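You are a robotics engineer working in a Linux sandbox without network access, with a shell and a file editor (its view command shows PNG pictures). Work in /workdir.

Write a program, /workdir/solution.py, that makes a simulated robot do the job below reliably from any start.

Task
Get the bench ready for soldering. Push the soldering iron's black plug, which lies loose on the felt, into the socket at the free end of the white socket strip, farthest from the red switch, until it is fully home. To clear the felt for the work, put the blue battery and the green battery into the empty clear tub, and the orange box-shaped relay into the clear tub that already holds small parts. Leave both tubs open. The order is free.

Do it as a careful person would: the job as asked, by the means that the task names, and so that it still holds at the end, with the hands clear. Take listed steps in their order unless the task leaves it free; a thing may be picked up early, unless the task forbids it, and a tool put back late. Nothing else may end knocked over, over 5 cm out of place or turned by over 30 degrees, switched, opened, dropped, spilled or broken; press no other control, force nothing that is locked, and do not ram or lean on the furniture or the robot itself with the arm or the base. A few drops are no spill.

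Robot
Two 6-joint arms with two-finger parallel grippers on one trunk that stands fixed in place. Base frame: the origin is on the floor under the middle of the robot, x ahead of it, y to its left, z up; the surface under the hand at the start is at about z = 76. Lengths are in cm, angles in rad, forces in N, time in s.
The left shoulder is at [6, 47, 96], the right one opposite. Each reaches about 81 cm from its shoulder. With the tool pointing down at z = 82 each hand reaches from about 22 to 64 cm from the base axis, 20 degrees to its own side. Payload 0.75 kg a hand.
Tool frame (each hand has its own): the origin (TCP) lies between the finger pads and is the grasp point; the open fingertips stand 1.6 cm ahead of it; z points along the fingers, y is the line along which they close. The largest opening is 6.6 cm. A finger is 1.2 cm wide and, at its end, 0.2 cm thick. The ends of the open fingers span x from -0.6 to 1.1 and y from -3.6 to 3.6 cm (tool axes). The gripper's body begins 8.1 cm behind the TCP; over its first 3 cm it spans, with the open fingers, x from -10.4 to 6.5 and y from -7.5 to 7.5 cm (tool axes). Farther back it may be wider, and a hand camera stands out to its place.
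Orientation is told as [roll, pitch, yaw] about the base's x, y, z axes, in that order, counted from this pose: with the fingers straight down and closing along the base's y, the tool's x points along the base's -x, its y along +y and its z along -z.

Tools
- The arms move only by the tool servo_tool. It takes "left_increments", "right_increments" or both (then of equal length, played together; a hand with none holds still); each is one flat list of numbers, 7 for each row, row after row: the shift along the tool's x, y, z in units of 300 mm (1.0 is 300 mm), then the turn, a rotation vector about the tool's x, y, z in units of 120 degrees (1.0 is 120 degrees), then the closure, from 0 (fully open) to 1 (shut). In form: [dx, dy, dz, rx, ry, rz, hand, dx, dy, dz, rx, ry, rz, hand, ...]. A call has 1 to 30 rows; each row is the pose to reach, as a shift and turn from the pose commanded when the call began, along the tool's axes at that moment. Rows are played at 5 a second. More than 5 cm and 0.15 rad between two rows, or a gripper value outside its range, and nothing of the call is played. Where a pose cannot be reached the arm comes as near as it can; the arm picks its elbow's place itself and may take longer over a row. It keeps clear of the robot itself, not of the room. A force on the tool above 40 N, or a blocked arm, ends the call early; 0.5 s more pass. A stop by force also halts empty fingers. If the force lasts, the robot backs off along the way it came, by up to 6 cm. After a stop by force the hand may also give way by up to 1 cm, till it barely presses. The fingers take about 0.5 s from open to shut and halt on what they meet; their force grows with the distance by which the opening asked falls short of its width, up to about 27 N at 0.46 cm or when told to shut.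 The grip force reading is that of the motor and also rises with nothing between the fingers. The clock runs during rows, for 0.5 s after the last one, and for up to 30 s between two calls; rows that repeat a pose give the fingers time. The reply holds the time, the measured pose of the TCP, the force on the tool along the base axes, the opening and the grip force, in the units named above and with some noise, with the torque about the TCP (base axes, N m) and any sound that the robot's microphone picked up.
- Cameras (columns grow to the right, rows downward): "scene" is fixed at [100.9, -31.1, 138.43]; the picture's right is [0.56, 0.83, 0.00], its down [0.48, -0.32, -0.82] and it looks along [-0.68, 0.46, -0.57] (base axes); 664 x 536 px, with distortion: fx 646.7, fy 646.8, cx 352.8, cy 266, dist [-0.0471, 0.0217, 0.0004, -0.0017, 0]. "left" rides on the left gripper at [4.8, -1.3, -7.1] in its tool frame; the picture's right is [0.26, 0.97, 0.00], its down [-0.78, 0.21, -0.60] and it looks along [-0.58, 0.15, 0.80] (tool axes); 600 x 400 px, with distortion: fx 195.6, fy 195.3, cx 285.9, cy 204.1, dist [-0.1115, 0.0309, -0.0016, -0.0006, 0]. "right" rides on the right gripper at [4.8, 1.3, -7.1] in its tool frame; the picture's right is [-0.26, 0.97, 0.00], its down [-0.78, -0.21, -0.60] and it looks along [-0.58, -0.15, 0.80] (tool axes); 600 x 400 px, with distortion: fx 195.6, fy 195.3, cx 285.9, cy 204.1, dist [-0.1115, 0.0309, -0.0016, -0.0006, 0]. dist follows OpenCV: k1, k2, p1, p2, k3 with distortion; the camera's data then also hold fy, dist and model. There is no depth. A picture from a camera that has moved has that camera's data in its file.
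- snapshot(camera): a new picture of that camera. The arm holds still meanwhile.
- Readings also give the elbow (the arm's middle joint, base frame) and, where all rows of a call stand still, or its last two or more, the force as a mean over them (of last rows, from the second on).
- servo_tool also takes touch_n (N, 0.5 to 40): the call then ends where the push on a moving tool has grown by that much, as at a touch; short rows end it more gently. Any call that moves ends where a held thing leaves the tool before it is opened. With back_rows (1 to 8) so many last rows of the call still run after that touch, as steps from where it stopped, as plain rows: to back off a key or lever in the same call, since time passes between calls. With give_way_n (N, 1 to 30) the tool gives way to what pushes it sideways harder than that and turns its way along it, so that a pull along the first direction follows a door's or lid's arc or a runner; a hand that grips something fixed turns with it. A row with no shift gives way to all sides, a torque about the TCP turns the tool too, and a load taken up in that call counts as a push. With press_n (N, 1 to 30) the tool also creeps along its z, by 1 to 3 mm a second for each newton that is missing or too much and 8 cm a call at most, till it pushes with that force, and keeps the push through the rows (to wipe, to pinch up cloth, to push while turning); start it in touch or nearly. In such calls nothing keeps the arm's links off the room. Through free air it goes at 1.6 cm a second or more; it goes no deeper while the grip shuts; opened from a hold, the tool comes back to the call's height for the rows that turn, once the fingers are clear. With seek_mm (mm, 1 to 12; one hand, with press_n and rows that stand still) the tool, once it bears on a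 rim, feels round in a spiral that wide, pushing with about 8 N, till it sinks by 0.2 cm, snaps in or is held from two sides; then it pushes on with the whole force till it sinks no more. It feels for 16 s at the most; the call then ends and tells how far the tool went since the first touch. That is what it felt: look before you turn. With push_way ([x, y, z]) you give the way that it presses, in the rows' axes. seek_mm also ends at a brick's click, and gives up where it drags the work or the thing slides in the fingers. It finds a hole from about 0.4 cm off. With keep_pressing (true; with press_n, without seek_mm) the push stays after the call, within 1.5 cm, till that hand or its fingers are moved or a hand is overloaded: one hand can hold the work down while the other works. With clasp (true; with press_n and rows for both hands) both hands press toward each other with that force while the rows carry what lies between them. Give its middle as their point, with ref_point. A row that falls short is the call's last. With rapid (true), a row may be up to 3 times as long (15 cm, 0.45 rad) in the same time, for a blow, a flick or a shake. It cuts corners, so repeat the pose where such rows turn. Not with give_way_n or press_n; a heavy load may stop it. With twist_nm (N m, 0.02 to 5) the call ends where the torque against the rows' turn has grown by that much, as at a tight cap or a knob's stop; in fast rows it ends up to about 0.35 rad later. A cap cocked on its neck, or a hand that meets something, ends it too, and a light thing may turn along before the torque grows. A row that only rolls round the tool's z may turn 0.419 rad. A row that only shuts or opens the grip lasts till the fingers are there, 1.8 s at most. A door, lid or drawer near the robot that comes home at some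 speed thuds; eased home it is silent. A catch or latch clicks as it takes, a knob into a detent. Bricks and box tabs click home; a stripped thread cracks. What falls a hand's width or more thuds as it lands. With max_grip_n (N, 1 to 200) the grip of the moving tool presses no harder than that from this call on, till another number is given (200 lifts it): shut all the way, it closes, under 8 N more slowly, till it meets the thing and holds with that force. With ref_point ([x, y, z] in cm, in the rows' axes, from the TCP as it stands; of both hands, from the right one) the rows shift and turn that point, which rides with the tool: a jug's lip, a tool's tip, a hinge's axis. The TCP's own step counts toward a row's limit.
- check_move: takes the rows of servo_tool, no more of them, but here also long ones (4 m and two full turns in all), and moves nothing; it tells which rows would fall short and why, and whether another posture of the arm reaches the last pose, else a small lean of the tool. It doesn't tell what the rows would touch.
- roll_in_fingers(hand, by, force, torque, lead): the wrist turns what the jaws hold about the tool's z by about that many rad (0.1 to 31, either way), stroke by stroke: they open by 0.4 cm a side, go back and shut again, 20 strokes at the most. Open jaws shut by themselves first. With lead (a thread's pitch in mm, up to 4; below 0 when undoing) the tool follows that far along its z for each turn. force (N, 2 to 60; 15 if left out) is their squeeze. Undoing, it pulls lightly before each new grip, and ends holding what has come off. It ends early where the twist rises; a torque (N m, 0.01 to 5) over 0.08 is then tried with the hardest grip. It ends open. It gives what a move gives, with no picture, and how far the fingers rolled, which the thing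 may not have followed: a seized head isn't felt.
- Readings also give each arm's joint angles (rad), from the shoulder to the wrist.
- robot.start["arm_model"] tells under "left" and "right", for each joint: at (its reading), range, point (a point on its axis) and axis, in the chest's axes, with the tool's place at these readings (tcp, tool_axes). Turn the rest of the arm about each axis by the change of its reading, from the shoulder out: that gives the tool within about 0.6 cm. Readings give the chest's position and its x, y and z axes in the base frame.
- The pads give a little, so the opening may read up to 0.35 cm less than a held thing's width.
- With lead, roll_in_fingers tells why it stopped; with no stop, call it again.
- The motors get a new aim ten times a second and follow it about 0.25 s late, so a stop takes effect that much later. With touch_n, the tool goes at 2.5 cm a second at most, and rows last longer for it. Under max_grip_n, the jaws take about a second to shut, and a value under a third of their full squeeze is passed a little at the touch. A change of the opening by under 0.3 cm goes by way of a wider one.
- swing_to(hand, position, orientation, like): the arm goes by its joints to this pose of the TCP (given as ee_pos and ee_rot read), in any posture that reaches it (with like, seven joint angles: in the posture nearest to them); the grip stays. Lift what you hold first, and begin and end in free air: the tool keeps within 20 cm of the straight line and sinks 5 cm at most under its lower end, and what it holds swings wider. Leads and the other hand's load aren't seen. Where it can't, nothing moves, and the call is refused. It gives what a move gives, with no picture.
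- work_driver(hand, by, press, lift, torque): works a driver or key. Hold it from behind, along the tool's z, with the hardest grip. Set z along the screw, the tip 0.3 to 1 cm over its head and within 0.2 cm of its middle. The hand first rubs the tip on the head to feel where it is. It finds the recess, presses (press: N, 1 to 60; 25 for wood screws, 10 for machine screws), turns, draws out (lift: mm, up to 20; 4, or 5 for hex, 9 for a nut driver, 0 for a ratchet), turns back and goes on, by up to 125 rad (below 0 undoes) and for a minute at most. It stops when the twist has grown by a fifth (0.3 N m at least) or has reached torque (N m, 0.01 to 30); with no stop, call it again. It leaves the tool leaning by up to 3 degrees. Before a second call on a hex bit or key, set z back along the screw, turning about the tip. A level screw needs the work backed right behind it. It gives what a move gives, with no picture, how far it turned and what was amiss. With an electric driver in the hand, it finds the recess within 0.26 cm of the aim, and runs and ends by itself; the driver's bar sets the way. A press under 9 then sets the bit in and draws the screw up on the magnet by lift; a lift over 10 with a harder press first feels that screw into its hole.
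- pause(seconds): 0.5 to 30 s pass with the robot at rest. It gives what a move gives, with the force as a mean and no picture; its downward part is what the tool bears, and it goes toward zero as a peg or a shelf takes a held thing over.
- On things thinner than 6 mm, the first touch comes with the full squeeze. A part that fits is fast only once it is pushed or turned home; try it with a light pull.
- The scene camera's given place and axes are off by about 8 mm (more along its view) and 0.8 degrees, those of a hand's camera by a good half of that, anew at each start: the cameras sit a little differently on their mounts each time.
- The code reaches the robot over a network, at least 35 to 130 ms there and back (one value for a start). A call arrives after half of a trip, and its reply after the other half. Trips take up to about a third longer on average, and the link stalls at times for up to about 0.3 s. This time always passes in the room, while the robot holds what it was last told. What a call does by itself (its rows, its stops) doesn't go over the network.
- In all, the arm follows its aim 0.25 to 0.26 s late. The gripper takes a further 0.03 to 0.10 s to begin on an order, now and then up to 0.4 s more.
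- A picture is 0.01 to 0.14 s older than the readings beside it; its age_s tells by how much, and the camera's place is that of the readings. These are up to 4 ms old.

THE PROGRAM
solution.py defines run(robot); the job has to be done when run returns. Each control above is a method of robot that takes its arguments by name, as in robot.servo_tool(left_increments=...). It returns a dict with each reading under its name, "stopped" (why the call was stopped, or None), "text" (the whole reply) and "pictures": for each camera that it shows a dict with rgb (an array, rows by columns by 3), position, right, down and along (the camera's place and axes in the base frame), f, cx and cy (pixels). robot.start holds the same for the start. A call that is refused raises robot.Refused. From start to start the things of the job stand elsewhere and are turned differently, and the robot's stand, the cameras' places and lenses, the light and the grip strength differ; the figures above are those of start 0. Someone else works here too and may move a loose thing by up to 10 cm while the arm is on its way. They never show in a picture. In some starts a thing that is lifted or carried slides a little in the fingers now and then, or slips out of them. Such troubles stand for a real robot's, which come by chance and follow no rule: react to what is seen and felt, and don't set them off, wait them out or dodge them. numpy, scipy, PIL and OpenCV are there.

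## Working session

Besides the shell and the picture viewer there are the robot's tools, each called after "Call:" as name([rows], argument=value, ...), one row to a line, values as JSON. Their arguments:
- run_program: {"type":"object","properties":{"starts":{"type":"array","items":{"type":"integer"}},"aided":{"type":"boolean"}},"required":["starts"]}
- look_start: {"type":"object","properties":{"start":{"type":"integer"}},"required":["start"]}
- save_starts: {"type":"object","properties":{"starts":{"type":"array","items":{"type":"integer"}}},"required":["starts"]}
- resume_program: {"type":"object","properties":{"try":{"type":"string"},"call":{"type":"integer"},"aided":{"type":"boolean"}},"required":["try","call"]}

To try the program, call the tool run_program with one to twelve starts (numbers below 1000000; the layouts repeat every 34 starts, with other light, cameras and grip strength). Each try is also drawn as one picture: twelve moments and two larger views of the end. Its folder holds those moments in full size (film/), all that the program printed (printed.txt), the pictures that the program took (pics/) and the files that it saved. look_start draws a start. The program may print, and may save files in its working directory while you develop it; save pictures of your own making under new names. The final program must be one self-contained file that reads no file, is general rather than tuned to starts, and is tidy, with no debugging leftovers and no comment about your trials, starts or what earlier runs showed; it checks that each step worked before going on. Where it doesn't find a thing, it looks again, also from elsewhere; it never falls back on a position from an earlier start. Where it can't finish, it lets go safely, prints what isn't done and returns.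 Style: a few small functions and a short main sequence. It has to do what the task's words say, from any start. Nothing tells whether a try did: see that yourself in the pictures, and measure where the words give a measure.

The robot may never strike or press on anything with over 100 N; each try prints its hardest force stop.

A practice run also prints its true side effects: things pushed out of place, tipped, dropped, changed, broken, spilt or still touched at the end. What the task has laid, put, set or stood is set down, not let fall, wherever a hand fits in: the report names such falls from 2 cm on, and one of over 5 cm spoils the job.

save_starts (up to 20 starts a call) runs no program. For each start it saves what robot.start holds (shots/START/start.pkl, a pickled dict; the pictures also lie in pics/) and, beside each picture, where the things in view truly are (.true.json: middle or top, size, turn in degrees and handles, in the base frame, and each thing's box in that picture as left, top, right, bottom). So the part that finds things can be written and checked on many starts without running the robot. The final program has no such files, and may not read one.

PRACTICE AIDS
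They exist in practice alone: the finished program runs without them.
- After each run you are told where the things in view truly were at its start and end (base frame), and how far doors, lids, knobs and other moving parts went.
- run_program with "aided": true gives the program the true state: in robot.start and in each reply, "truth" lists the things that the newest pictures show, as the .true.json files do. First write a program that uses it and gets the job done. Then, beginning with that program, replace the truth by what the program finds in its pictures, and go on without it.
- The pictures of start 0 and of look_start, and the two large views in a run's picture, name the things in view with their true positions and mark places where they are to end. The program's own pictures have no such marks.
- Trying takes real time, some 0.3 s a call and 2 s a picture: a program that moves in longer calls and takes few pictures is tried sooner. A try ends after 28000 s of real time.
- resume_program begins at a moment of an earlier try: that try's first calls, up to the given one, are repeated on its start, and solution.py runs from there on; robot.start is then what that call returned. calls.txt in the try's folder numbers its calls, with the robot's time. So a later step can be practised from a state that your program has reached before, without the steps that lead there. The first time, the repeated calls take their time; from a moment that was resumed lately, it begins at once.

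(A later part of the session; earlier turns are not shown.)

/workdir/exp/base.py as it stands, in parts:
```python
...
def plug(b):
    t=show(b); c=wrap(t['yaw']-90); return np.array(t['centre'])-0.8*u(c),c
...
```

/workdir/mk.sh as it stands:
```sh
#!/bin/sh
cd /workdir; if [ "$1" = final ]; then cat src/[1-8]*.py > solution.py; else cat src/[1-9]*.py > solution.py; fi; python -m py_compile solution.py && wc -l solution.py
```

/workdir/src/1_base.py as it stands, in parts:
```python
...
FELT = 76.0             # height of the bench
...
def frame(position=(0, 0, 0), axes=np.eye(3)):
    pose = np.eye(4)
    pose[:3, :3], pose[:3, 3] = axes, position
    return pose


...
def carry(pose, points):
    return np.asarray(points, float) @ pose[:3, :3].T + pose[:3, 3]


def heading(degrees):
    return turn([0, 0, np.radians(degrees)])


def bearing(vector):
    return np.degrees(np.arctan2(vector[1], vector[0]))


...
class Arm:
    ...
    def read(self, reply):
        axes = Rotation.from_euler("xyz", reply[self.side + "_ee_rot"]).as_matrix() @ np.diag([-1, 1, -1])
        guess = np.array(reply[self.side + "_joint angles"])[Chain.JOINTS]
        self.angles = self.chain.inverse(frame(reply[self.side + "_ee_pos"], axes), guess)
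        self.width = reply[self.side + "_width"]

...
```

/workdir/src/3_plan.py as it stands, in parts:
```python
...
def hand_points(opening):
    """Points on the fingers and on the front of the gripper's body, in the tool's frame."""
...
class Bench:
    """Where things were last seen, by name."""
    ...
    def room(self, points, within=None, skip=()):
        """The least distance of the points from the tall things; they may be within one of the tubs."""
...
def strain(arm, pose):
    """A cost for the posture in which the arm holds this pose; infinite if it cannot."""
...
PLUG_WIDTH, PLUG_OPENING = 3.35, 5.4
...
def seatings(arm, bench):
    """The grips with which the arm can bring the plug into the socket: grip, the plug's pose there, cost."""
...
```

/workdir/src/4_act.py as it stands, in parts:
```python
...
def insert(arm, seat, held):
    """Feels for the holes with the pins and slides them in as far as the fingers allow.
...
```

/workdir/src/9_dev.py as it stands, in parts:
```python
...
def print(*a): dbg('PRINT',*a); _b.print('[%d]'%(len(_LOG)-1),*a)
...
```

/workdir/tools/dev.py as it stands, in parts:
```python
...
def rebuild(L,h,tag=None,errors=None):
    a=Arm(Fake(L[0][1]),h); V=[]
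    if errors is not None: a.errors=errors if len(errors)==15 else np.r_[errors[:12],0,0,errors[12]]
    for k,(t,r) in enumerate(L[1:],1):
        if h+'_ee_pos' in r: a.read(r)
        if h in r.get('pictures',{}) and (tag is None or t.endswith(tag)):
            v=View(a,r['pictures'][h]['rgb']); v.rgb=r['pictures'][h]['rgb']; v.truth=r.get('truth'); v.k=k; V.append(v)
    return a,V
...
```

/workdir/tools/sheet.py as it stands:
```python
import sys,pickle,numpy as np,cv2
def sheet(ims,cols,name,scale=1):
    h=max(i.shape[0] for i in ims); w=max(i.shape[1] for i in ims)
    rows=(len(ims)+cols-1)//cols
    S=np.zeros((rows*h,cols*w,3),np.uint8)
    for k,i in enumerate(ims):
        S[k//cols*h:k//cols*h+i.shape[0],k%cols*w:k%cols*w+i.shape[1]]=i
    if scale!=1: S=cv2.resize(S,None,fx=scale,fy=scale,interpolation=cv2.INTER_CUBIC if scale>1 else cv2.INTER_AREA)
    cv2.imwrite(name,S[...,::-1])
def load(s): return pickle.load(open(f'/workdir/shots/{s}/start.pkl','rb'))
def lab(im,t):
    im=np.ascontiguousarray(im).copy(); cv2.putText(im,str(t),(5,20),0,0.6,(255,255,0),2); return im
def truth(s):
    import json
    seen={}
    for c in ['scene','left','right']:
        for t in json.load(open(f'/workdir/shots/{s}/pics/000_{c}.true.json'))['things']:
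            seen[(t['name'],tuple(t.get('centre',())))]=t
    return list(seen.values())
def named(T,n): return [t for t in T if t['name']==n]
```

```bash
cd /workdir && cat src/4_act.py; cat src/9_dev.py
```

```text
# ---------------------------------------------------------------- looking

class Worker:
    """The two arms and what is known of the bench."""

    def __init__(self, robot):
        self.arms = self.left, self.right = Arm(robot, "left"), Arm(robot, "right")
        self.bench, self.survey, self.busy, self.seatings = Bench(), None, None, None

    def use(self, arm):
        """Gets the other arm out of this one's way."""
        if self.busy is not arm:
            self.other(arm).park()
            self.busy = arm
        return arm

    def other(self, arm):
        return self.right if arm is self.left else self.left

    def find(self, name, views, region):
        if name in PARTS:
            return find_part(PARTS[name], views, region)
        if name in TUBS:
            return find_tub(name, views, region)
        if name == "plug" and "socket" in self.bench.places:
            return find_plug(views, region, self.bench.places["socket"])
        return self.bench.places.get("socket", find_strip(views))

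    def look_round(self):
        """Surveys the whole bench and notes where things are; the first time, it calibrates the arms."""
        views = [view for arm in self.arms for view in survey(self.use(arm))]
        if self.survey is None:
            calibrate(self.arms, views)
        self.survey = views
        for name in ("socket", "plug", *TUBS, *PARTS):
            pose = self.find(name, views, WHOLE_BENCH)
            if pose is not None:
                self.bench.places[name] = pose

    def place_of(self, name):
        """Where a thing was last seen; if nowhere, both arms look for it."""
        if name not in self.bench.places:
            self.look_round()
        if name not in self.bench.places:
            raise Setback(f"the {name} is nowhere to be seen")
        return self.bench.places[name]

    def locate(self, name, arm=None):
        """Finds a thing afresh near its last place, looking closely first, then from higher up."""
        spot = self.place_of(name)
        arm = self.use(arm or min(self.arms, key=lambda arm: norm(arm.chain.shoulder - spot[:3, 3])))
        for distance, swings, radius in ((15, (-25, 25), 9), (27, (-30, 0, 30), 18), (15, (-40, 0, 40), 9)):
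            views = arm.look_over(spot, distance, swings)
            pose = self.find(name, views, around(spot, radius))
            if pose is not None:
                self.bench.places[name] = pose
                if distance == 15 and norm(pose[:2, 3] - spot[:2, 3]) < 4:
                    return pose, views
                spot = pose
        del self.bench.places[name]
        raise Setback(f"the {name} is not where it was")


# ---------------------------------------------------------------- handling

def lower(arm, goal, give=0.5):
    """Goes down to the goal in small steps, but no farther once it is held back. Returns what is left."""
    for height in np.arange(arm.pose[2, 3] - goal[2, 3] - 0.35, -0.35, -0.35).clip(0):
        arm.move(raised(goal, height), push=0)
        if arm.pose[2, 3] - goal[2, 3] - height > give:
            break
    return arm.pose[2, 3] - goal[2, 3]


def shut_on(arm, width):
    arm.grip(0)
    if abs(arm.width - width + 0.1) > 0.5:
        found = arm.width
        arm.grip(min(OPEN, width + 1.5))
        raise Setback(f"the fingers shut to {found:.1f} cm, not to {width:.1f}")


def check_hold(arm, width):
    if arm.width < width - 0.8:
        raise Setback("it has slipped out of the fingers")


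def let_go(arm, opening):
    """Takes the push off what the hand has set down, and opens."""
    arm.move(arm.pose, push=0)
    arm.grip(min(opening, OPEN))


def set_down(arm, goal, feel=1.5):
    """Lowers what the hand holds until it rests, feeling for that over the last part of the way, and lets go."""
    width = arm.width
    arm.travel(raised(goal, TUB_HEIGHT + 1.5))
    arm.settle(raised(goal, TUB_HEIGHT + 1), 0.3, 2)
    check_hold(arm, width)
    arm.move(raised(goal, feel), pace=0.6)
    lower(arm, goal)
    let_go(arm, width + 1.0)


@contextmanager
def putting_back(arm, grasp):
    """After a setback, what the hand still holds goes back to where it was taken."""
    try:
        yield
    except Setback:
        if arm.opening == 0 and arm.width > 0.6:
            set_down(arm, grasp)
        raise


# ---------------------------------------------------------------- the small parts

def pick_part(worker, arm, part, grasp, opening):
    pose = worker.bench.places[part.name]
    arm.grip(opening)
    latest = find_part(part, [arm.look_at(pose[:3, 3], grasp[:3, :3], 6)], around(pose, 5))
    if latest is None or norm(latest[:2, 3] - pose[:2, 3]) > 0.8:
        raise Setback("it has moved")
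    arm.move(raised(grasp, 7))
    arm.settle(raised(grasp, 4), 0.25, 3)
    arm.move(raised(grasp, 2.3), pace=0.6)
    if lower(arm, grasp) > 0.5:
        raise Setback("the fingers met something on their way down")
    shut_on(arm, part.size[1])


def put_in_tub(worker, arm, part, grasp, held, views):
    """Carries the held part to its tub, makes sure that the tub is still there, and sets the part down in it."""
    for _ in range(3):
        tub, drop = worker.bench.places[part.tub], tub_drop(part, arm, grasp, held, worker.bench, views)
        if drop is None:
            break
        latest = find_tub(part.tub, [arm.look_at(tub[:3, 3] + (0, 0, 4), drop[:3, :3], 8)], around(tub, 3))
        check_hold(arm, part.size[1])
        if latest is not None and norm(latest[:2, 3] - tub[:2, 3]) < 0.7:
            return set_down(arm, drop, feel=3.6)
        views = worker.locate(part.tub, arm)[1]
    raise Setback(f"the hand does not get into the {part.tub}")


def stow(worker, part):
    """Takes a part to its tub, or to where the other arm can. Returns True once it is seen lying there."""
    bench = worker.bench
    tub, tub_views = worker.locate(part.tub)
    if lies_in(part, tub, tub_views):
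        return True
    pose, views = worker.locate(part.name)
    plan = plan_stowing(part, worker.arms, pose, bench, views)
    if plan is None:
        raise Setback("neither hand gets at it")
    arm, grasp, opening, direct = plan
    held = inv(grasp) @ pose
    halfway = None if direct else felt_drop(part, arm, worker.other(arm), grasp, held, bench, worker.survey)
    if not direct and halfway is None:
        raise Setback("there is no way to its tub")
    pick_part(worker, worker.use(arm), part, grasp, opening)
    with putting_back(arm, grasp):
        if direct:
            put_in_tub(worker, arm, part, grasp, held, tub_views)
        else:
            set_down(arm, halfway)
            bench.places[part.name] = halfway @ held
    return False


# ---------------------------------------------------------------- the plug

def measure_socket(worker):
    """Finds the socket exactly, from postures like the one for plugging in, and the grips that serve there."""
    socket = worker.place_of("socket")
    for distance in (13, 9):
        views = worker.use(worker.left).look_over(socket @ frame((0, 2.5, 0)), distance, (-15, 0, 20))
        socket = find_socket(views, socket)
        if socket is None:
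            del worker.bench.places["socket"]
            raise Setback("the socket's rings are not where they should be")
    worker.bench.places["socket"] = socket
    worker.seatings = seatings(worker.left, worker.bench)


def plug_in_socket(worker):
    """The plug's pose if its pins are in the socket, else None."""
    socket = worker.bench.places["socket"]
    views = worker.use(worker.left).look_over(socket, 9, (-30, 0, 30))
    plug, score = best_plug(views, [socket @ frame((0, 0, -depth), heading(half_turn))
                                    for depth in (0.6, PIN) for half_turn in (0, 180)])
    x, y, z = carry(inv(socket), plug[:3, 3])
    return plug if score > 0.4 and np.hypot(x, y) < 0.4 and z < -0.25 else None


def pick_plug(arm, plug, grip, views):
    """Grasps the plug, looking at it again on the way. Returns its pose in the tool."""
    arm.travel(plug @ grip @ frame((0, 0, -7)))
    for back in (7, 3.5):
        arm.settle(plug @ grip @ frame((0, 0, -back)), 0.3, 2)
        views = views + [arm.look()]
        latest, share = fit_plug(views[-1:], plug, (0.3, 0.05, 0.05))
        if share < 0.5 or norm(latest[:3, 3] - plug[:3, 3]) > 0.8:
            raise Setback("it has moved")
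        plug = fit_plug(views, plug, searches=(3, 2))[0]
    arm.grip(PLUG_OPENING)
    arm.move(plug @ grip @ frame((0, 0, -1)), pace=0.7)
    arm.settle(plug @ grip, 0.15, 4)
    shut_on(arm, PLUG_WIDTH)
    held = inv(arm.pose) @ plug
    return measure_held(arm, frame((0, -carry(held, (0, 0, 2.3))[1], 0)) @ held)


def measure_held(arm, held):
    """The plug's pose in the tool, from a new picture: it may have slid or swung between the pads."""
    check_hold(arm, PLUG_WIDTH)
    view, best, most = arm.look(), None, 0.6
    for x, z, swing in itertools.product((0, -0.5, 0.5), (0, -0.5, 0.5), (0, -0.25, 0.25)):
        pose, share = fit_plug([view], view.tool @ nudge([x, 0, z, 0, swing, 0]) @ held, (0.4, 0.12, 0.01), (8, 5, 3, 2))
        if share > most:
            best, most = pose, share
        if most > 0.85:
            break
    if best is None:
        raise Setback("it does not sit in the fingers as it should")
    return inv(view.tool) @ best


def hover(arm, goal):
    """Comes down step by step to just above the goal, until the hand is exactly over it."""
    for height in (1.0, 0.7, 0.5, 0.4, 0.35, 0.3, 0.3, 0.3):
        arm.move(raised(goal, height))
        if height < 0.5 and norm((arm.pose - goal)[:2, 3]) < 0.08:
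            break


def insert(arm, seat, held):
    """Feels for the holes with the pins and slides them in as far as the fingers allow.

    The pins are set down just short of the holes, as they slide away from the shoulder when pressed."""
    arm.travel(raised(seat, 2) @ inv(held))
    for short, across in [(0.1, 0)] * 3 + [(0.2, 0), (0, 0), (0.1, 0.12), (0.1, -0.12), (0.3, 0), (0.15, 0.25), (0.15, -0.25)]:
        aim = frame(heading(bearing(arm.chain.shoulder - seat[:3, 3])) @ (short, across, 0)) @ seat
        arm.move(raised(aim, 1.4) @ inv(held))
        held = measure_held(arm, held)
        goal = aim @ inv(held)
        hover(arm, goal)
        arm.move(raised(goal, -0.1), pace=0.25, push=0)
        arm.move(raised(goal, -1.0), pace=0.3, push=0)
        if arm.pose[2, 3] < goal[2, 3] - 0.27:
            return arm.move(raised(seat, -1.2) @ inv(held), push=9)
        arm.move(raised(goal, 0.8), push=0)
    raise Setback("the pins do not find the holes")


def draw_back(arm):
    """Lets the plug go and draws the fingers away from it."""
    let_go(arm, PLUG_OPENING)
    arm.move(arm.pose @ frame((0, 0, -5.5)), pace=0.7)


def push_home(arm, socket, gap):
    """Pushes on the middle of the plug's top with the shut fingertips."""
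    top = carry(socket, (0, 0, PLUG_TOP - PIN))
    ways = [pointing(bearing(top - arm.chain.shoulder), lean) for lean in range(20, 60, 3)]
    tip = min((frame(top - axes @ (0.7, 0, 1.6), axes) for axes in ways), key=lambda tip: strain(arm, tip) - tip[2, 0])
    arm.grip(0)
    arm.travel(raised(tip, 3))
    hover(arm, raised(tip, gap))
    arm.move(tip, pace=0.3, push=0)
    for _ in range(2):
        arm.move(raised(tip, -0.2), push=25)
    arm.move(raised(tip, 3), push=0)


def plug_in(worker):
    """Does the next thing that the plug needs. Returns True once it is seen to be fully home."""
    bench = worker.bench
    if worker.seatings is None:
        measure_socket(worker)
    elif (plug := plug_in_socket(worker)) is not None:
        bench.places["plug"] = plug
        gap = plug[2, 3] + PIN - bench.places["socket"][2, 3]
        if gap < 0.15:
            return True
        push_home(worker.left, bench.places["socket"], gap)
        return False
    plug, views = worker.locate("plug", worker.left)
    cost, grip, seat = plan_plugging(worker.left, plug, worker.seatings, bench)
    other_cost, arm, other_grip, stand = plan_shifting(worker.arms, plug, worker.seatings, bench, views + worker.survey) \
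        if cost > 5 else (np.inf, None, None, None)
    if np.isinf(min(cost, other_cost)):
        raise Setback("neither hand gets at it")
    if cost <= other_cost + 1:
        held = pick_plug(worker.left, plug, grip, views)
        with putting_back(worker.left, worker.left.pose):
            insert(worker.left, seat, held)
        draw_back(worker.left)
    else:
        held = pick_plug(worker.use(arm), plug, other_grip, views)
        with putting_back(arm, arm.pose):
            arm.move(raised(arm.pose, 1.0), pace=0.5)
            arm.move(raised(stand, 1.0) @ inv(held), pace=0.7)
            lower(arm, raised(stand, -0.2) @ inv(measure_held(arm, held)))
        bench.places["plug"] = stand
        draw_back(arm)
    return False


# ---------------------------------------------------------------- the job

def clear_hand(worker):
    """Lifts the working hand away from the bench and opens it."""
    arm = worker.busy
    if arm.opening == 0 and arm.width > 0.6:
        let_go(arm, arm.width + 1.2)
    arm.rise(TRAVEL)
    arm.grip(OPEN)


def see_to(worker, name, steps):
    """Takes steps toward one item of the job until it is seen to be done."""
    for _ in range(steps):
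        try:
            if plug_in(worker) if name == "plug" else stow(worker, PARTS[name]):
                return True
        except Setback as setback:
            print(f"{name}: {setback}")
        clear_hand(worker)
    return False


def run(robot):
    worker = Worker(robot)
    worker.left.park()
    left_to_do = [*PARTS, "plug"]
    for steps in (4, 8):
        left_to_do = [name for name in left_to_do if not see_to(worker, name, steps)]
    worker.busy.park()
    print("Not done: " + ", ".join(left_to_do) if left_to_do else "The bench is ready.")


# ======== development only
import pickle as _pk, builtins as _b, traceback as _tb
_LOG=[]; _f=open('dbg.txt','w'); _T={}
np.set_printoptions(precision=2,suppress=True,linewidth=200)
def dbg(*a): _b.print('[%d]'%(len(_LOG)-1),*a,file=_f,flush=True)
def print(*a): dbg('PRINT',*a); _b.print('[%d]'%(len(_LOG)-1),*a)
def _sh(p):
    if isinstance(p,np.ndarray) and p.shape==(4,4): return str(p[:3,3])+' y%.1f t%.1f'%(bearing(p[:3,0]),np.degrees(np.arccos(min(1,abs(p[2,2])))))
    if isinstance(p,dict): return {k:_sh(v) for k,v in p.items()}
    if isinstance(p,tuple): return ' '.join(str(_sh(v)) for v in p)
    if isinstance(p,float): return round(float(p),2)
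    if isinstance(p,list): return 'list%d'%len(p)
    if isinstance(p,Arm): return p.side
    return p
class _R:
    def __init__(s,r): s.r=r; s.start=r.start; s.Refused=r.Refused; _LOG.append(('start',dict(r.start)))
    def __getattr__(s,n):
        def f(**k):
            r=getattr(s.r,n)(**k); d=dict(r); d['args']=k; d['pictures']={c:dict(q,rgb=cv2.imencode('.png',q['rgb'])[1]) for c,q in r.get('pictures',{}).items()}; _LOG.append((n+' '+'/'.join(x.name for x in _tb.extract_stack()[:-1] if x.name in _names),d))
            for t in d.get('truth',[]): _T[t['name'],t['centre'][0]>99]=t
            return r
        return f
_names={'survey','locate','pick_part','put_in_tub','set_down','measure_socket','plug_in_socket','pick_plug','insert','measure_held','push_home','hover','lower','let_go','bear_down','grip','draw_back','clear_hand','putting_back'}
def _true(n):
    for t,r in _LOG[::-1]:
        if 'truth' in r: return [(x['centre'],x['yaw'],x.get('tilt')) for x in r['truth'] if n in x['name']]
def _wrap(name,true=None):
    f=globals()[name]
    def g(*a,**k):
        r=f(*a,**k); dbg(name,a[0].name if isinstance(a[0],Part) else a[0] if isinstance(a[0],str) else '',_sh(r),'TRUE %s'%_true(true(a)) if true and _true('x') is not None else ''); return r
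    globals()[name]=g
_wrap('find_part',lambda a:'power relay' if a[0].name=='relay' else 'battery'); _wrap('find_tub',lambda a:'spare tub' if a[0]=='empty tub' else 'parts tub'); _wrap('find_plug',lambda a:'iron plug')
for _n in ('find_strip','find_socket','lower','lies_in','tub_drop','felt_drop','plan_stowing','plan_shifting','plug_in_socket'): _wrap(_n)
_fp=fit_plug
def fit_plug(*a,**k):
    r=_fp(*a,**k)
    if not any(x.name=='best_plug' for x in _tb.extract_stack()): dbg('fit_plug',len(a[0]),_sh(r),'zaxis',np.degrees(r[0][:2,2]),'c',carry(r[0],(.8,0,2.1)),'TRUE',_true('iron plug'))
    return r
_cal=calibrate
def calibrate(arms,v):
    _cal(arms,v)
    for arm in arms: dbg('cal',arm.side,np.degrees(arm.errors[:6]),arm.errors[6:9],np.degrees(arm.errors[9:12]),arm.errors[12:]); _LOG[0][1]['errors_'+arm.side]=arm.errors
_pp=plan_plugging
def plan_plugging(*a):
    r=_pp(*a)
    if not any(x.name=='plan_shifting' for x in _tb.extract_stack()): dbg('plan_plugging',_sh(r))
    return r
_bp=best_plug
def best_plug(*a):
    r=_bp(*a); dbg('  best_plug',_sh(r),'zaxis',np.degrees(r[0][:2,2]),'TRUE',_true('iron plug')); return r
_mv=Arm.move
def _move(s,goal,*a,**k):
    _mv(s,goal,*a,**k); p=s.pose; r=_LOG[-1][1]
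    dbg('   mv',_LOG[-1][0][11:],goal[:3,3],'err',p[:3,3]-goal[:3,3],np.degrees(turn_of(p@inv(goal))).round(1),'F',r[s.side+'_ft_force'],'w',s.width)
Arm.move=_move
_run=run
def run(robot):
    try: _run(_R(robot))
    finally: _pk.dump(_LOG,open('log.pkl','wb'))
```

```bash
cd /workdir && cat tools/lg.py; echo ------; cat tools/dev.py; echo -----; cat /tmp/m.py; echo ----; cat tools/show.sh tools/sum.sh; ls runs | tail -20; df -h /workdir | tail -1; free -m
```

```text
import sys,pickle,glob,json; sys.path.insert(0,'/workdir/tools')
from sheet import *
def log(run): return pickle.load(open(glob.glob(f'/workdir/runs/{run}*/log.pkl')[0],'rb'))
def gam(im,g=1.5): return (255*(im/255.)**(1/g)).astype(np.uint8)
def pics(L,cam=None):
    return [(i,t,c,p) for i,(t,r) in enumerate(L) for c,p in r.get('pictures',{}).items() if cam is None or c==cam]
------
"""offline helpers: load src parts, rebuild arms/views from logs"""
import sys,glob,time,os; sys.path[:0]=['/workdir/tools']
from lg import log,pics,gam,sheet,lab,named,load,truth,pickle
for f in sorted(glob.glob('/workdir/src/[0-8]*.py')): exec(compile(open(f).read(),f,'exec'))
np.set_printoptions(precision=2,suppress=True,linewidth=190)
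class Fake:
    def __init__(s,st): s.start=st
def rebuild(L,h,tag=None,errors=None):
    a=Arm(Fake(L[0][1]),h); V=[]
    if errors is not None: a.errors=errors if len(errors)==15 else np.r_[errors[:12],0,0,errors[12]]
    for k,(t,r) in enumerate(L[1:],1):
        if h+'_ee_pos' in r: a.read(r)
        if h in r.get('pictures',{}) and (tag is None or t.endswith(tag)):
            v=View(a,r['pictures'][h]['rgb']); v.rgb=r['pictures'][h]['rgb']; v.truth=r.get('truth'); v.k=k; V.append(v)
    return a,V
def tr(T,n): return [np.array(t['centre']+[t['yaw']]) for t in T if t['name']==n]
def last_truth(L,k=None):
    T={}
    for t,r in L[:k]:
        for x in r.get('truth',[]):
            key=x['name']
            if key=='penlight battery':
                key+=str(min(range(2),key=lambda i: norm(np.subtract(T[key+str(i)]['centre'],x['centre'])) if key+str(i) in T else 2.5))
            if key=='socket' and key in T and T[key]['centre'][1]<x['centre'][1]: continue
            T[key]=x
    return T
def dataset(starts,run='012'):
    for s in starts:
        L=log('%s_start%d'%(run,s)); D={'s':s,'L':L}
        for h in ('left','right'):
            a,V=rebuild(L,h,None,pickle.load(open('/workdir/view/err_012_%d.pkl'%s,'rb'))[h=='right'] if run=='012' else L[0][1]['errors_'+h]); D[h]=a
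            for tag in ('survey','locate','look_at_socket'): D[h,tag]=[v for v in V if L[v.k][0].endswith(tag)]
        yield D
def true_plug(t):
    R=heading(t['yaw']-90); return frame(np.array(t['centre'])-R@(0.8,0,2.1),R)
def draw_plug(v,pose,box=(170,60,430,300),z=3,search=3,g=1.8):
    x0,y0,x1,y1=box; im=cv2.resize(gam(v.rgb,g)[y0:y1,x0:x1],None,fx=z,fy=z,interpolation=cv2.INTER_CUBIC)
    def pt(p): return (int(round((p[0]-x0+.5)*z-.5)),int(round((p[1]-y0+.5)*z-.5)))
    if pose is not None:
        P,N,E=plug_edges(v,pose,search)
        for p,e in zip(v.pixels(carry(pose,P)),E):
            cv2.circle(im,pt(p),1,(0,255,255),-1)
            if np.isfinite(e[0]): cv2.circle(im,pt(e),1,(255,255,0),-1)
        for p in v.pixels(carry(pose,[(0,.95,0),(0,-.95,0)])): cv2.circle(im,pt(p),3,(0,255,0),1)
    return im
-----
exec(open('/workdir/tools/dev.py').read())
import resource
L=log('017_start69'); print(resource.getrusage(0).ru_maxrss/1e3)
A=[];V=[]
for h in ('left','right'):
    a,v=rebuild(L,h,'survey'); A.append(a); V+=v
print(len(V),resource.getrusage(0).ru_maxrss/1e3); t=time.time(); calibrate(A,V); print(time.time()-t,resource.getrusage(0).ru_maxrss/1e3)
----
#!/bin/sh
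# show.sh run from to [grep]
awk -v a=$2 -v b=$3 '{n=$1; gsub(/[\[\]]/,"",n); if (n+0>=a && n+0<=b) print}' /workdir/runs/$1*/dbg.txt | grep -v "mv survey\|mv locate" | grep -E "${4:-.}" | sed 's/  */ /g; s/\[ /[/g; s/ \]/]/g' | cut -c1-190
#!/bin/sh
# sum.sh run : short account of every start of a run
for d in /workdir/runs/$1*; do echo "== $d pokes $(grep -c 'fit_plug.*' /dev/null) $(grep -c 'mv insert/hover' $d/dbg.txt) hovers; $(grep -c 'plug_in_socket \[' $d/dbg.txt) in-socket looks"; grep -E "PRINT|plan_plugging|plan_shifting" $d/dbg.txt | sed 's/  */ /g; s/\[ /[/g; s/ \]/]/g' | cut -c1-150; done
014_start71
014_start73
014_start74
015_start71
016_start70
016_start71
016_start73
016_start74
017_start68
017_start69
017_start72
017_start75
017_start76
017_start77
017_start78
017_start79
017_start80
017_start81
017_start82
017_start83
/dev/vda        252G  4.7G   77G   6% /
               total        used        free      shared  buff/cache   available
Mem:            3984         321        3434          13         455        3662
Swap:              0           0           0
```

```bash
cd /workdir && cat > tools/lg.py <<'E'
import sys,pickle,glob,json,cv2; sys.path.insert(0,'/workdir/tools')
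from sheet import *
def log(run):
    L=pickle.load(open(glob.glob(f'/workdir/runs/{run}*/log.pkl')[0],'rb'))
    for t,r in L:
        for p in r.get('pictures',{}).values():
            if p['rgb'].ndim<3: p['rgb']=cv2.imdecode(p['rgb'],1)
    return L
def gam(im,g=1.5): return (255*(im/255.)**(1/g)).astype(np.uint8)
def pics(L,cam=None):
    return [(i,t,c,p) for i,(t,r) in enumerate(L) for c,p in r.get('pictures',{}).items() if cam is None or c==cam]
E
./mk.sh; python /tmp/m.py; ls runs/017_start68 runs/017_start76; cat runs/017_start68/printed.txt | tail -5
```

```text
1313 solution.py
148.3
22 250.96
9.84881854057312 358.316
runs/017_start68:
dbg.txt
pics
printed.txt
solution.py

runs/017_start76:
calls.txt
dbg.txt
film
film.png
log.pkl
pics
printed.txt
solution.py
```

```bash
cd /workdir && ls shots/4 shots/4/pics; ls runs/017_start72/film | head -20; tools/show.sh 017_start72 0 2000 "PRINT|plan_|find_|cal " | head -60
```

```text
shots/4:
pics
start.pkl

shots/4/pics:
000_left.json
000_left.png
000_left.true.json
000_right.json
000_right.png
000_right.true.json
000_scene.json
000_scene.png
000_scene.true.json
00_0s.png
01_23s.png
02_48s.png
03_100s.png
04_127s.png
05_162s.png
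06_192s.png
07_239s.png
08_300s.png
09_372s.png
10_463s.png
11_570s.png
[47] cal left [-0.05 0.2 -0.09 2.24 0.93 -3.33] [0.3 0.65 0.82] [-0.19 -0.27 0.02] [-0.01 -0.02 0.18]
[47] cal right [-0.14 0.13 0.46 -1.5 3.21 -0.01] [0.5 -0.09 -0.09] [-0.44 0.08 -0.07] [0.01 0.02 0.04]
[47] find_strip [64.44 18.12 80.] y-1.1 t0.0 
[47] find_plug [56.81 10.95 75.98] y-72.5 t0.7 TRUE [([57.8, 10.9, 78.1], 18.0, 0)]
[47] find_tub empty tub [35.8 15. 76.] y0.0 t0.0 TRUE [([36.5, 15.6, 78.7], -96.0, 0)]
[47] find_tub parts tub [48.2 -11.6 76.] y0.0 t0.0 TRUE [([49.0, -11.0, 78.8], 90.0, 0)]
[47] find_part relay [43.28 -28.36 77.] y0.0 t0.0 TRUE [([44.3, -27.9, 77.0], -4.0, 0)]
[47] find_part blue battery [31.8 -4.08 76.7] y32.0 t0.0 TRUE [([32.7, -3.6, 76.7], -147.0, 0), ([52.9, 21.1, 76.7], -155.0, 0)]
[47] find_part green battery [52.58 20.55 76.7] y24.0 t0.0 TRUE [([32.7, -3.6, 76.7], -147.0, 0), ([52.9, 21.1, 76.7], -155.0, 0)]
[51] find_tub parts tub [48.2 -11.6 76.] y0.0 t0.0 TRUE [([49.0, -11.0, 78.8], 90.0, 0)]
[55] find_part relay [43.29 -28.19 77.] y175.9 t0.0 TRUE [([44.3, -27.9, 77.0], -4.0, 0)]
[55] plan_stowing relay right [43.49 -28.2 77.8] y175.9 t0.0 4.7 True 
[58] find_part relay [43.28 -28.27 77.] y176.6 t0.0 TRUE [([44.3, -27.9, 77.0], -4.0, 0)]
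[72] find_tub parts tub [48. -11.6 76.] y0.0 t0.0 TRUE [([49.0, -11.0, 78.8], 90.0, 0)]
[88] find_tub parts tub [48.2 -11.6 76.] y0.0 t0.0 TRUE [([49.0, -11.0, 78.8], 90.0, 0)]
[93] find_tub empty tub [35.8 15.2 76.] y0.0 t0.0 TRUE [([36.5, 15.6, 78.7], -96.0, 0)]
[98] find_part blue battery [31.95 -3.92 76.7] y32.0 t0.0 TRUE [([32.7, -3.6, 76.7], -147.0, 0), ([52.9, 21.1, 76.7], -155.0, 0)]
[98] plan_stowing blue battery left [31.68 -3.86 77.94] y32.0 t10.0 3.2 True 
[102] find_part blue battery [31.85 -4.08 76.7] y31.6 t0.0 TRUE [([32.7, -3.6, 76.7], -147.0, 0), ([52.9, 21.1, 76.7], -155.0, 0)]
[117] find_tub empty tub [35.8 15.2 76.] y0.0 t0.0 TRUE [([36.5, 15.6, 78.7], -96.0, 0)]
[140] find_tub empty tub [35.8 15. 76.] y0.0 t0.0 TRUE [([36.6, 15.6, 78.7], -96.0, 0)]
[144] find_tub empty tub [35.8 15.2 76.] y0.0 t0.0 TRUE [([36.6, 15.6, 78.7], -96.0, 0)]
[148] find_part green battery [52.33 20.5 76.7] y24.0 t0.0 TRUE [([36.9, 15.3, 77.1], -39.0, 0), ([52.9, 21.1, 76.7], -155.0, 0)]
[148] plan_stowing green battery left [52.52 20.58 77.8] y-156.0 t0.0 3.2 True 
[151] find_part green battery [52.3 20.5 76.7] y24.0 t0.0 TRUE [([36.9, 15.3, 77.1], -39.0, 0), ([52.9, 21.1, 76.7], -155.0, 0)]
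[165] find_tub empty tub [35.8 15. 76.] y0.0 t0.0 TRUE [([36.6, 15.6, 78.7], -96.0, 0)]
[183] find_tub empty tub [36. 15. 76.] y0.0 t0.0 TRUE [([36.6, 15.5, 78.7], -96.0, 0)]
[189] find_socket [64.28 18.24 79.94] y-0.6 t0.0 
[195] find_socket [64.35 18.24 79.96] y-0.7 t0.0 
[199] find_plug [56.82 10.94 75.94] y-72.9 t0.9 TRUE [([57.8, 10.9, 78.1], 18.0, 0)]
[199] plan_plugging inf None None
[199] plan_shifting inf None None None 
[199] PRINT plug: neither hand gets at it
[210] find_plug [56.87 10.91 75.86] y-72.8 t0.8 TRUE [([57.8, 10.9, 78.1], 18.0, 0)]
[210] plan_plugging inf None None
[210] plan_shifting inf None None None 
[210] PRINT plug: neither hand gets at it
[221] find_plug [56.83 10.92 75.96] y-72.8 t1.0 TRUE [([57.8, 10.9, 78.1], 18.0, 0)]
[221] plan_plugging inf None None
[221] plan_shifting inf None None None 
[221] PRINT plug: neither hand gets at it
[232] find_plug [56.86 10.91 75.84] y-72.7 t0.8 TRUE [([57.8, 10.9, 78.1], 18.0, 0)]
[232] plan_plugging inf None None
[232] plan_shifting inf None None None 
[232] PRINT plug: neither hand gets at it
[243] find_plug [56.84 10.93 75.94] y-72.8 t0.9 TRUE [([57.8, 10.9, 78.1], 18.0, 0)]
[243] plan_plugging inf None None
[243] plan_shifting inf None None None 
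[243] PRINT plug: neither hand gets at it
[254] find_plug [56.9 10.88 75.69] y-72.7 t1.1 TRUE [([57.8, 10.9, 78.1], 18.0, 0)]
[254] plan_plugging inf None None
[254] plan_shifting inf None None None 
[254] PRINT plug: neither hand gets at it
[265] find_plug [56.85 10.92 75.89] y-72.8 t1.0 TRUE [([57.8, 10.9, 78.1], 18.0, 0)]
[265] plan_plugging inf None None
[265] plan_shifting inf None None None 
[265] PRINT plug: neither hand gets at it
[276] find_plug [56.87 10.91 75.84] y-72.6 t1.2 TRUE [([57.8, 10.9, 78.1], 18.0, 0)]
[276] plan_plugging inf None None
[276] plan_shifting inf None None None 
```

View /workdir/runs/017_start72/film.png

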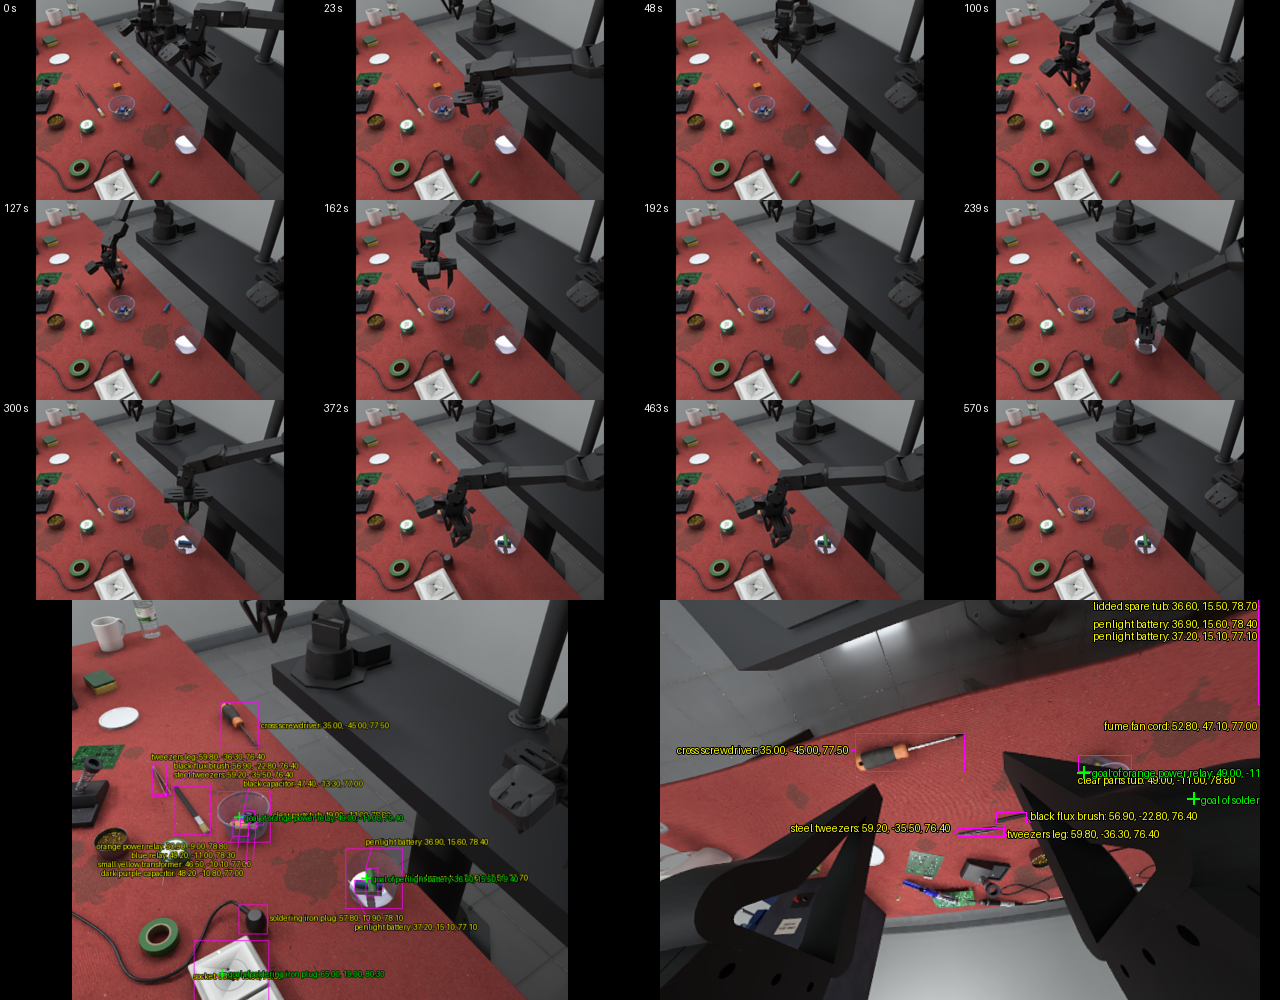

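```bash
cd /workdir && cat > /tmp/a.py <<'E'
exec(open('/workdir/tools/dev.py').read())
L=log('017_start72')
A={};V={}
for h in ('left','right'):
    A[h],V[h]=rebuild(L[:200],h,None,L[0][1]['errors_'+h])
B=Bench(); B.places={'socket':frame((64.35,18.24,79.96),heading(-.7)),'plug':frame((56.82,10.94,75.94),heading(-72.9)),'empty tub':frame((36,15,76)),'parts tub':frame((48.2,-11.6,76))}
W=seatings(A['left'],B); plug=B.places['plug']
print(len(W))
for grip,seat,cost in W:
    hand=np.concatenate([carry(plug @ grip @ frame((0, 0, -back)), hand_points(PLUG_OPENING)) for back in (0, 2, 4)])
    if bearing(seat[:3,0])<90 and bearing(seat[:3,0])>-90 and round(np.degrees(np.arccos(-grip[2,2])))%6==0:
      print('az %.0f lean %.0f seat %.0f cost %.1f strain %.1f room %.2f floor %.2f'%(bearing(grip[:3,2]),np.degrees(np.arccos(-grip[2,2])),bearing(seat[:3,0]),cost,strain(A['left'],plug@grip),B.room(hand,skip=('plug',)),hand[:,2].min()-FELT))
v=[v for v in V['left'] if v.k>195]
sheet([gam(x.rgb) for x in v[:2]]+[gam(x.rgb) for x in V['left'] if 183<x.k<196][:2],2,'/workdir/view/a.png',1)
E
python /tmp/a.py | head -70
```

```text
110
az -42 lean 30 seat -1 cost 1.3 strain inf room 0.48 floor 1.25
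az -42 lean 36 seat -1 cost 1.2 strain inf room 0.17 floor 1.27
az -36 lean 30 seat -1 cost 0.9 strain inf room 0.17 floor 1.25
az -36 lean 36 seat -1 cost 0.9 strain inf room 0.10 floor 1.27
az -36 lean 42 seat -1 cost 1.7 strain inf room -0.15 floor 1.30
az -36 lean 48 seat -1 cost 3.8 strain inf room -0.47 floor 1.35
az -30 lean 30 seat -1 cost 0.5 strain inf room -0.05 floor 1.25
az -30 lean 36 seat -1 cost 0.5 strain inf room -0.24 floor 1.27
az -30 lean 42 seat -1 cost 1.7 strain inf room -0.28 floor 1.30
az -30 lean 48 seat -1 cost 4.2 strain inf room -0.47 floor 1.35
az -24 lean 30 seat -1 cost 0.3 strain inf room -0.05 floor 1.25
az -24 lean 36 seat -1 cost 0.1 strain inf room -0.31 floor 1.27
az -24 lean 42 seat -1 cost 1.5 strain inf room -0.43 floor 1.30
az -24 lean 48 seat -1 cost 4.0 strain inf room -0.47 floor 1.35
az -18 lean 30 seat -1 cost 0.3 strain inf room -0.30 floor 1.25
az -18 lean 36 seat -1 cost 0.1 strain inf room -0.32 floor 1.27
az -18 lean 42 seat -1 cost 1.1 strain 0.7 room -0.57 floor 1.30
az -18 lean 48 seat -1 cost 3.4 strain 0.6 room -0.83 floor 1.35
az -12 lean 30 seat -1 cost 0.4 strain 0.7 room -0.58 floor 1.25
az -12 lean 36 seat -1 cost 0.1 strain 0.5 room -0.73 floor 1.27
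az -12 lean 42 seat -1 cost 0.9 strain 0.3 room -0.73 floor 1.30
az -12 lean 48 seat -1 cost 2.5 strain 0.3 room -0.83 floor 1.35
az -6 lean 30 seat -1 cost 0.5 strain 0.4 room -0.58 floor 1.25
az -6 lean 36 seat -1 cost 0.2 strain 0.2 room -0.78 floor 1.27
az -6 lean 42 seat -1 cost 0.9 strain 0.2 room -0.90 floor 1.30
az -6 lean 48 seat -1 cost 1.7 strain 0.2 room -0.91 floor 1.35
az 0 lean 36 seat -1 cost 0.3 strain 0.1 room -0.60 floor 1.27
az 0 lean 42 seat -1 cost 0.9 strain 0.2 room -0.60 floor 1.30
az 0 lean 48 seat -1 cost 1.7 strain 0.2 room -0.67 floor 1.35
az 6 lean 36 seat -1 cost 0.5 strain 0.1 room -0.38 floor 1.27
az 6 lean 42 seat -1 cost 1.0 strain 0.1 room -0.40 floor 1.30
az 6 lean 48 seat -1 cost 1.7 strain 0.1 room -0.42 floor 1.35
az 12 lean 42 seat -1 cost 1.2 strain 0.1 room -0.36 floor 1.30
az 12 lean 48 seat -1 cost 1.8 strain 0.1 room -0.35 floor 1.35
az 18 lean 42 seat -1 cost 1.5 strain 0.2 room -0.17 floor 1.30
az 18 lean 48 seat -1 cost 2.0 strain 0.5 room -0.19 floor 1.35
```

View /workdir/view/a.png

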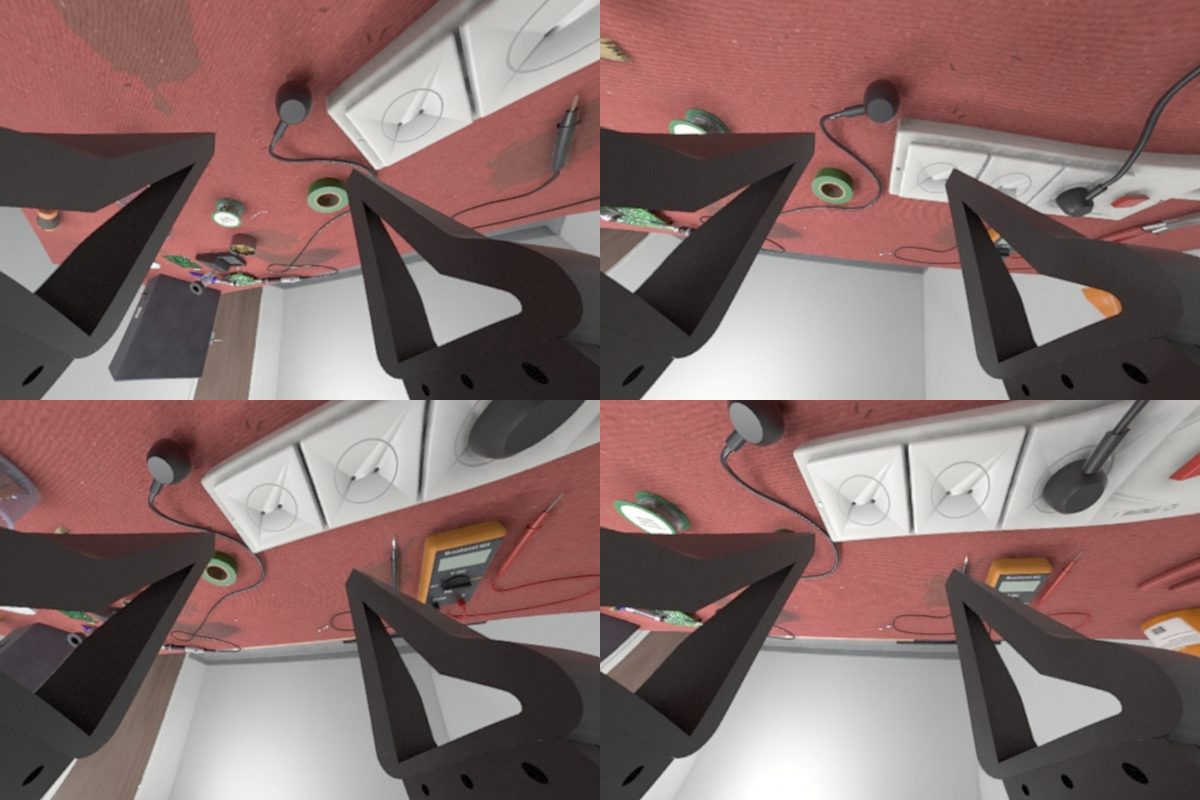

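```bash
cd /workdir && tools/show.sh 017_start76 0 2000 "PRINT|plan_|find_part green|lower|lies" | head -40; grep -n "green" runs/017_start76/dbg.txt | grep plan_ | head -3
```

```text
[47] find_part green battery [57.37 9.73 76.7] y57.0 t0.0 TRUE [([43.6, 2.3, 76.7], 26.0, 0), ([57.9, 10.0, 76.7], 60.0, 0)]
[51] lies_in relay False 
[55] plan_stowing relay right [40.24 -34.22 77.8] y-135.0 t0.0 4.7 True 
[62] mv pick_part/lower [40.24 -34.22 79.7] err [0.05 0.02 -0.06] [0.1 -0.1 -0.] F [2.6, 1.4, 5.8] w 4.69
[63] mv pick_part/lower [40.24 -34.22 79.35] err [0.01 -0.01 -0.02] [0.1 -0.1 -0.1] F [2.1, 1.5, 5.8] w 4.69
[64] mv pick_part/lower [40.24 -34.22 79.] err [-0.03 -0. -0.05] [0. 0.1 -0.1] F [-0.5, 0.0, 6.4] w 4.69
[65] mv pick_part/lower [40.24 -34.22 78.65] err [-0.01 0.03 -0.04] [0. 0.1 -0.2] F [-0.6, 0.6, 6.7] w 4.69
[66] mv pick_part/lower [40.24 -34.22 78.3] err [-0.01 0.04 0.02] [0.1 0.1 -0.2] F [0.6, 1.0, 6.5] w 4.69
[67] mv pick_part/lower [40.24 -34.22 77.95] err [-0.03 0.02 0.01] [0.1 0.2 -0.1] F [-0.2, 1.2, 6.4] w 4.69
[68] mv pick_part/lower [40.24 -34.22 77.8] err [0.01 0.02 -0.02] [0.2 -0.1 -0.1] F [3.0, 1.6, 6.1] w 4.69
[68] lower -0.02 
[77] mv put_in_tub/set_down/lower [49.01 -15.69 81.41] err [-0.06 -0.18 -0.32] [-0.1 -0. 0.1] F [6.7, 3.6, 3.7] w 2.81
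[78] mv put_in_tub/set_down/lower [49.01 -15.69 81.06] err [0.03 -0.06 -0.] [-0.1 -0.1 0.1] F [-19.8, -14.1, 1.2] w 2.81
[79] mv put_in_tub/set_down/lower [49.01 -15.69 80.71] err [0.22 0.13 0.27] [0.4 -0.6 -0.] F [-4.0, -4.0, 3.8] w 2.81
[80] mv put_in_tub/set_down/lower [49.01 -15.69 80.36] err [0.19 0.11 0.42] [0.4 -0.7 -0.1] F [7.3, 4.9, 9.1] w 2.81
[81] mv put_in_tub/set_down/lower [49.01 -15.69 80.01] err [0.22 0.14 0.73] [0.6 -0.8 -0.1] F [10.6, 5.4, 13.5] w 2.81
[81] lower 2.7 
[89] lies_in relay True 
[94] lies_in blue battery False 
[98] plan_stowing blue battery left [43.16 2.35 77.94] y-155.0 t10.0 3.2 True 
[105] mv pick_part/lower [43.16 2.35 79.88] err [-0.21 0.02 -0.05] [-0.1 0.2 -0.4] F [-14.2, 15.5, 2.5] w 3.2
[106] mv pick_part/lower [43.16 2.35 79.53] err [-0.04 -0.14 0.16] [-0.5 -0.2 -0.2] F [-5.7, 7.0, 4.3] w 3.2
[107] mv pick_part/lower [43.16 2.35 79.18] err [-0.07 -0.08 0.06] [-0.3 -0.1 0.1] F [-11.2, 11.3, 2.6] w 3.2
[108] mv pick_part/lower [43.16 2.35 78.83] err [-0.1 0.02 -0.09] [0.1 0.2 -0.4] F [-5.6, 4.6, 4.5] w 3.2
[109] mv pick_part/lower [43.16 2.35 78.48] err [0.04 -0.11 0.04] [-0.4 -0.2 -0.1] F [-5.7, 7.0, 4.2] w 3.2
[110] mv pick_part/lower [43.16 2.35 78.13] err [0.11 -0.16 0.2] [-0.5 -0.2 -0.1] F [-1.9, 2.3, 5.1] w 3.2
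[111] mv pick_part/lower [43.16 2.35 77.94] err [-0.09 0.07 -0.11] [-0. 0.1 0.] F [-1.0, 1.2, 6.0] w 3.2
[111] lower -0.11 
[120] mv put_in_tub/set_down/lower [51.78 22.71 81.43] err [0.02 0.04 0.02] [0. 0.1 0.1] F [5.7, -3.3, 5.6] w 1.29
[121] mv put_in_tub/set_down/lower [51.78 22.71 81.08] err [-0. 0.01 0.01] [-0. 0.2 0.1] F [4.3, -3.5, 5.7] w 1.29
[122] mv put_in_tub/set_down/lower [51.78 22.71 80.73] err [-0.01 0.03 -0.08] [-0. 0.2 0.1] F [1.8, -1.5, 5.1] w 1.29
[123] mv put_in_tub/set_down/lower [51.78 22.71 80.38] err [-0.02 0.02 -0.03] [-0. 0.2 0.1] F [4.0, -1.5, 5.9] w 1.29
[124] mv put_in_tub/set_down/lower [51.78 22.71 80.03] err [0. -0.01 0.01] [-0. 0.2 0.1] F [3.5, -1.4, 4.2] w 1.29
[125] mv put_in_tub/set_down/lower [51.78 22.71 79.68] err [0.02 -0.01 -0.05] [-0. 0.2 0.1] F [4.1, -1.2, 5.8] w 1.29
[126] mv put_in_tub/set_down/lower [51.78 22.71 79.33] err [0.03 -0.03 -0.05] [-0. 0.2 0.1] F [6.6, -2.4, 5.0] w 1.29
[127] mv put_in_tub/set_down/lower [51.78 22.71 78.98] err [-0.02 -0.01 -0.01] [-0. 0.2 0.1] F [4.8, -1.8, 5.1] w 1.29
[128] mv put_in_tub/set_down/lower [51.78 22.71 78.63] err [-0.06 0.01 -0.04] [-0.1 0.2 0.1] F [5.1, -2.6, 5.4] w 1.29
[129] mv put_in_tub/set_down/lower [51.78 22.71 78.28] err [-0.13 0.05 -0.1] [0.1 0.4 -0.] F [-2.2, 0.0, 4.1] w 1.29
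[130] mv put_in_tub/set_down/lower [51.78 22.71 78.19] err [-0.07 0.01 -0.08] [-0.1 0.1 -0.] F [18.3, -8.9, -7.0] w 1.29
[130] lower -0.08 
139:[146] plan_stowing green battery left [57.15 10.01 78.16] y-138.1 t22.3 3.2 True 
164:[171] plan_stowing green battery left [57.21  9.42 78.16] y-145.9 t22.3 3.2 True 
189:[196] plan_stowing green battery left [56.76  7.97 78.23] y-140.5 t28.0 3.2 True 
```

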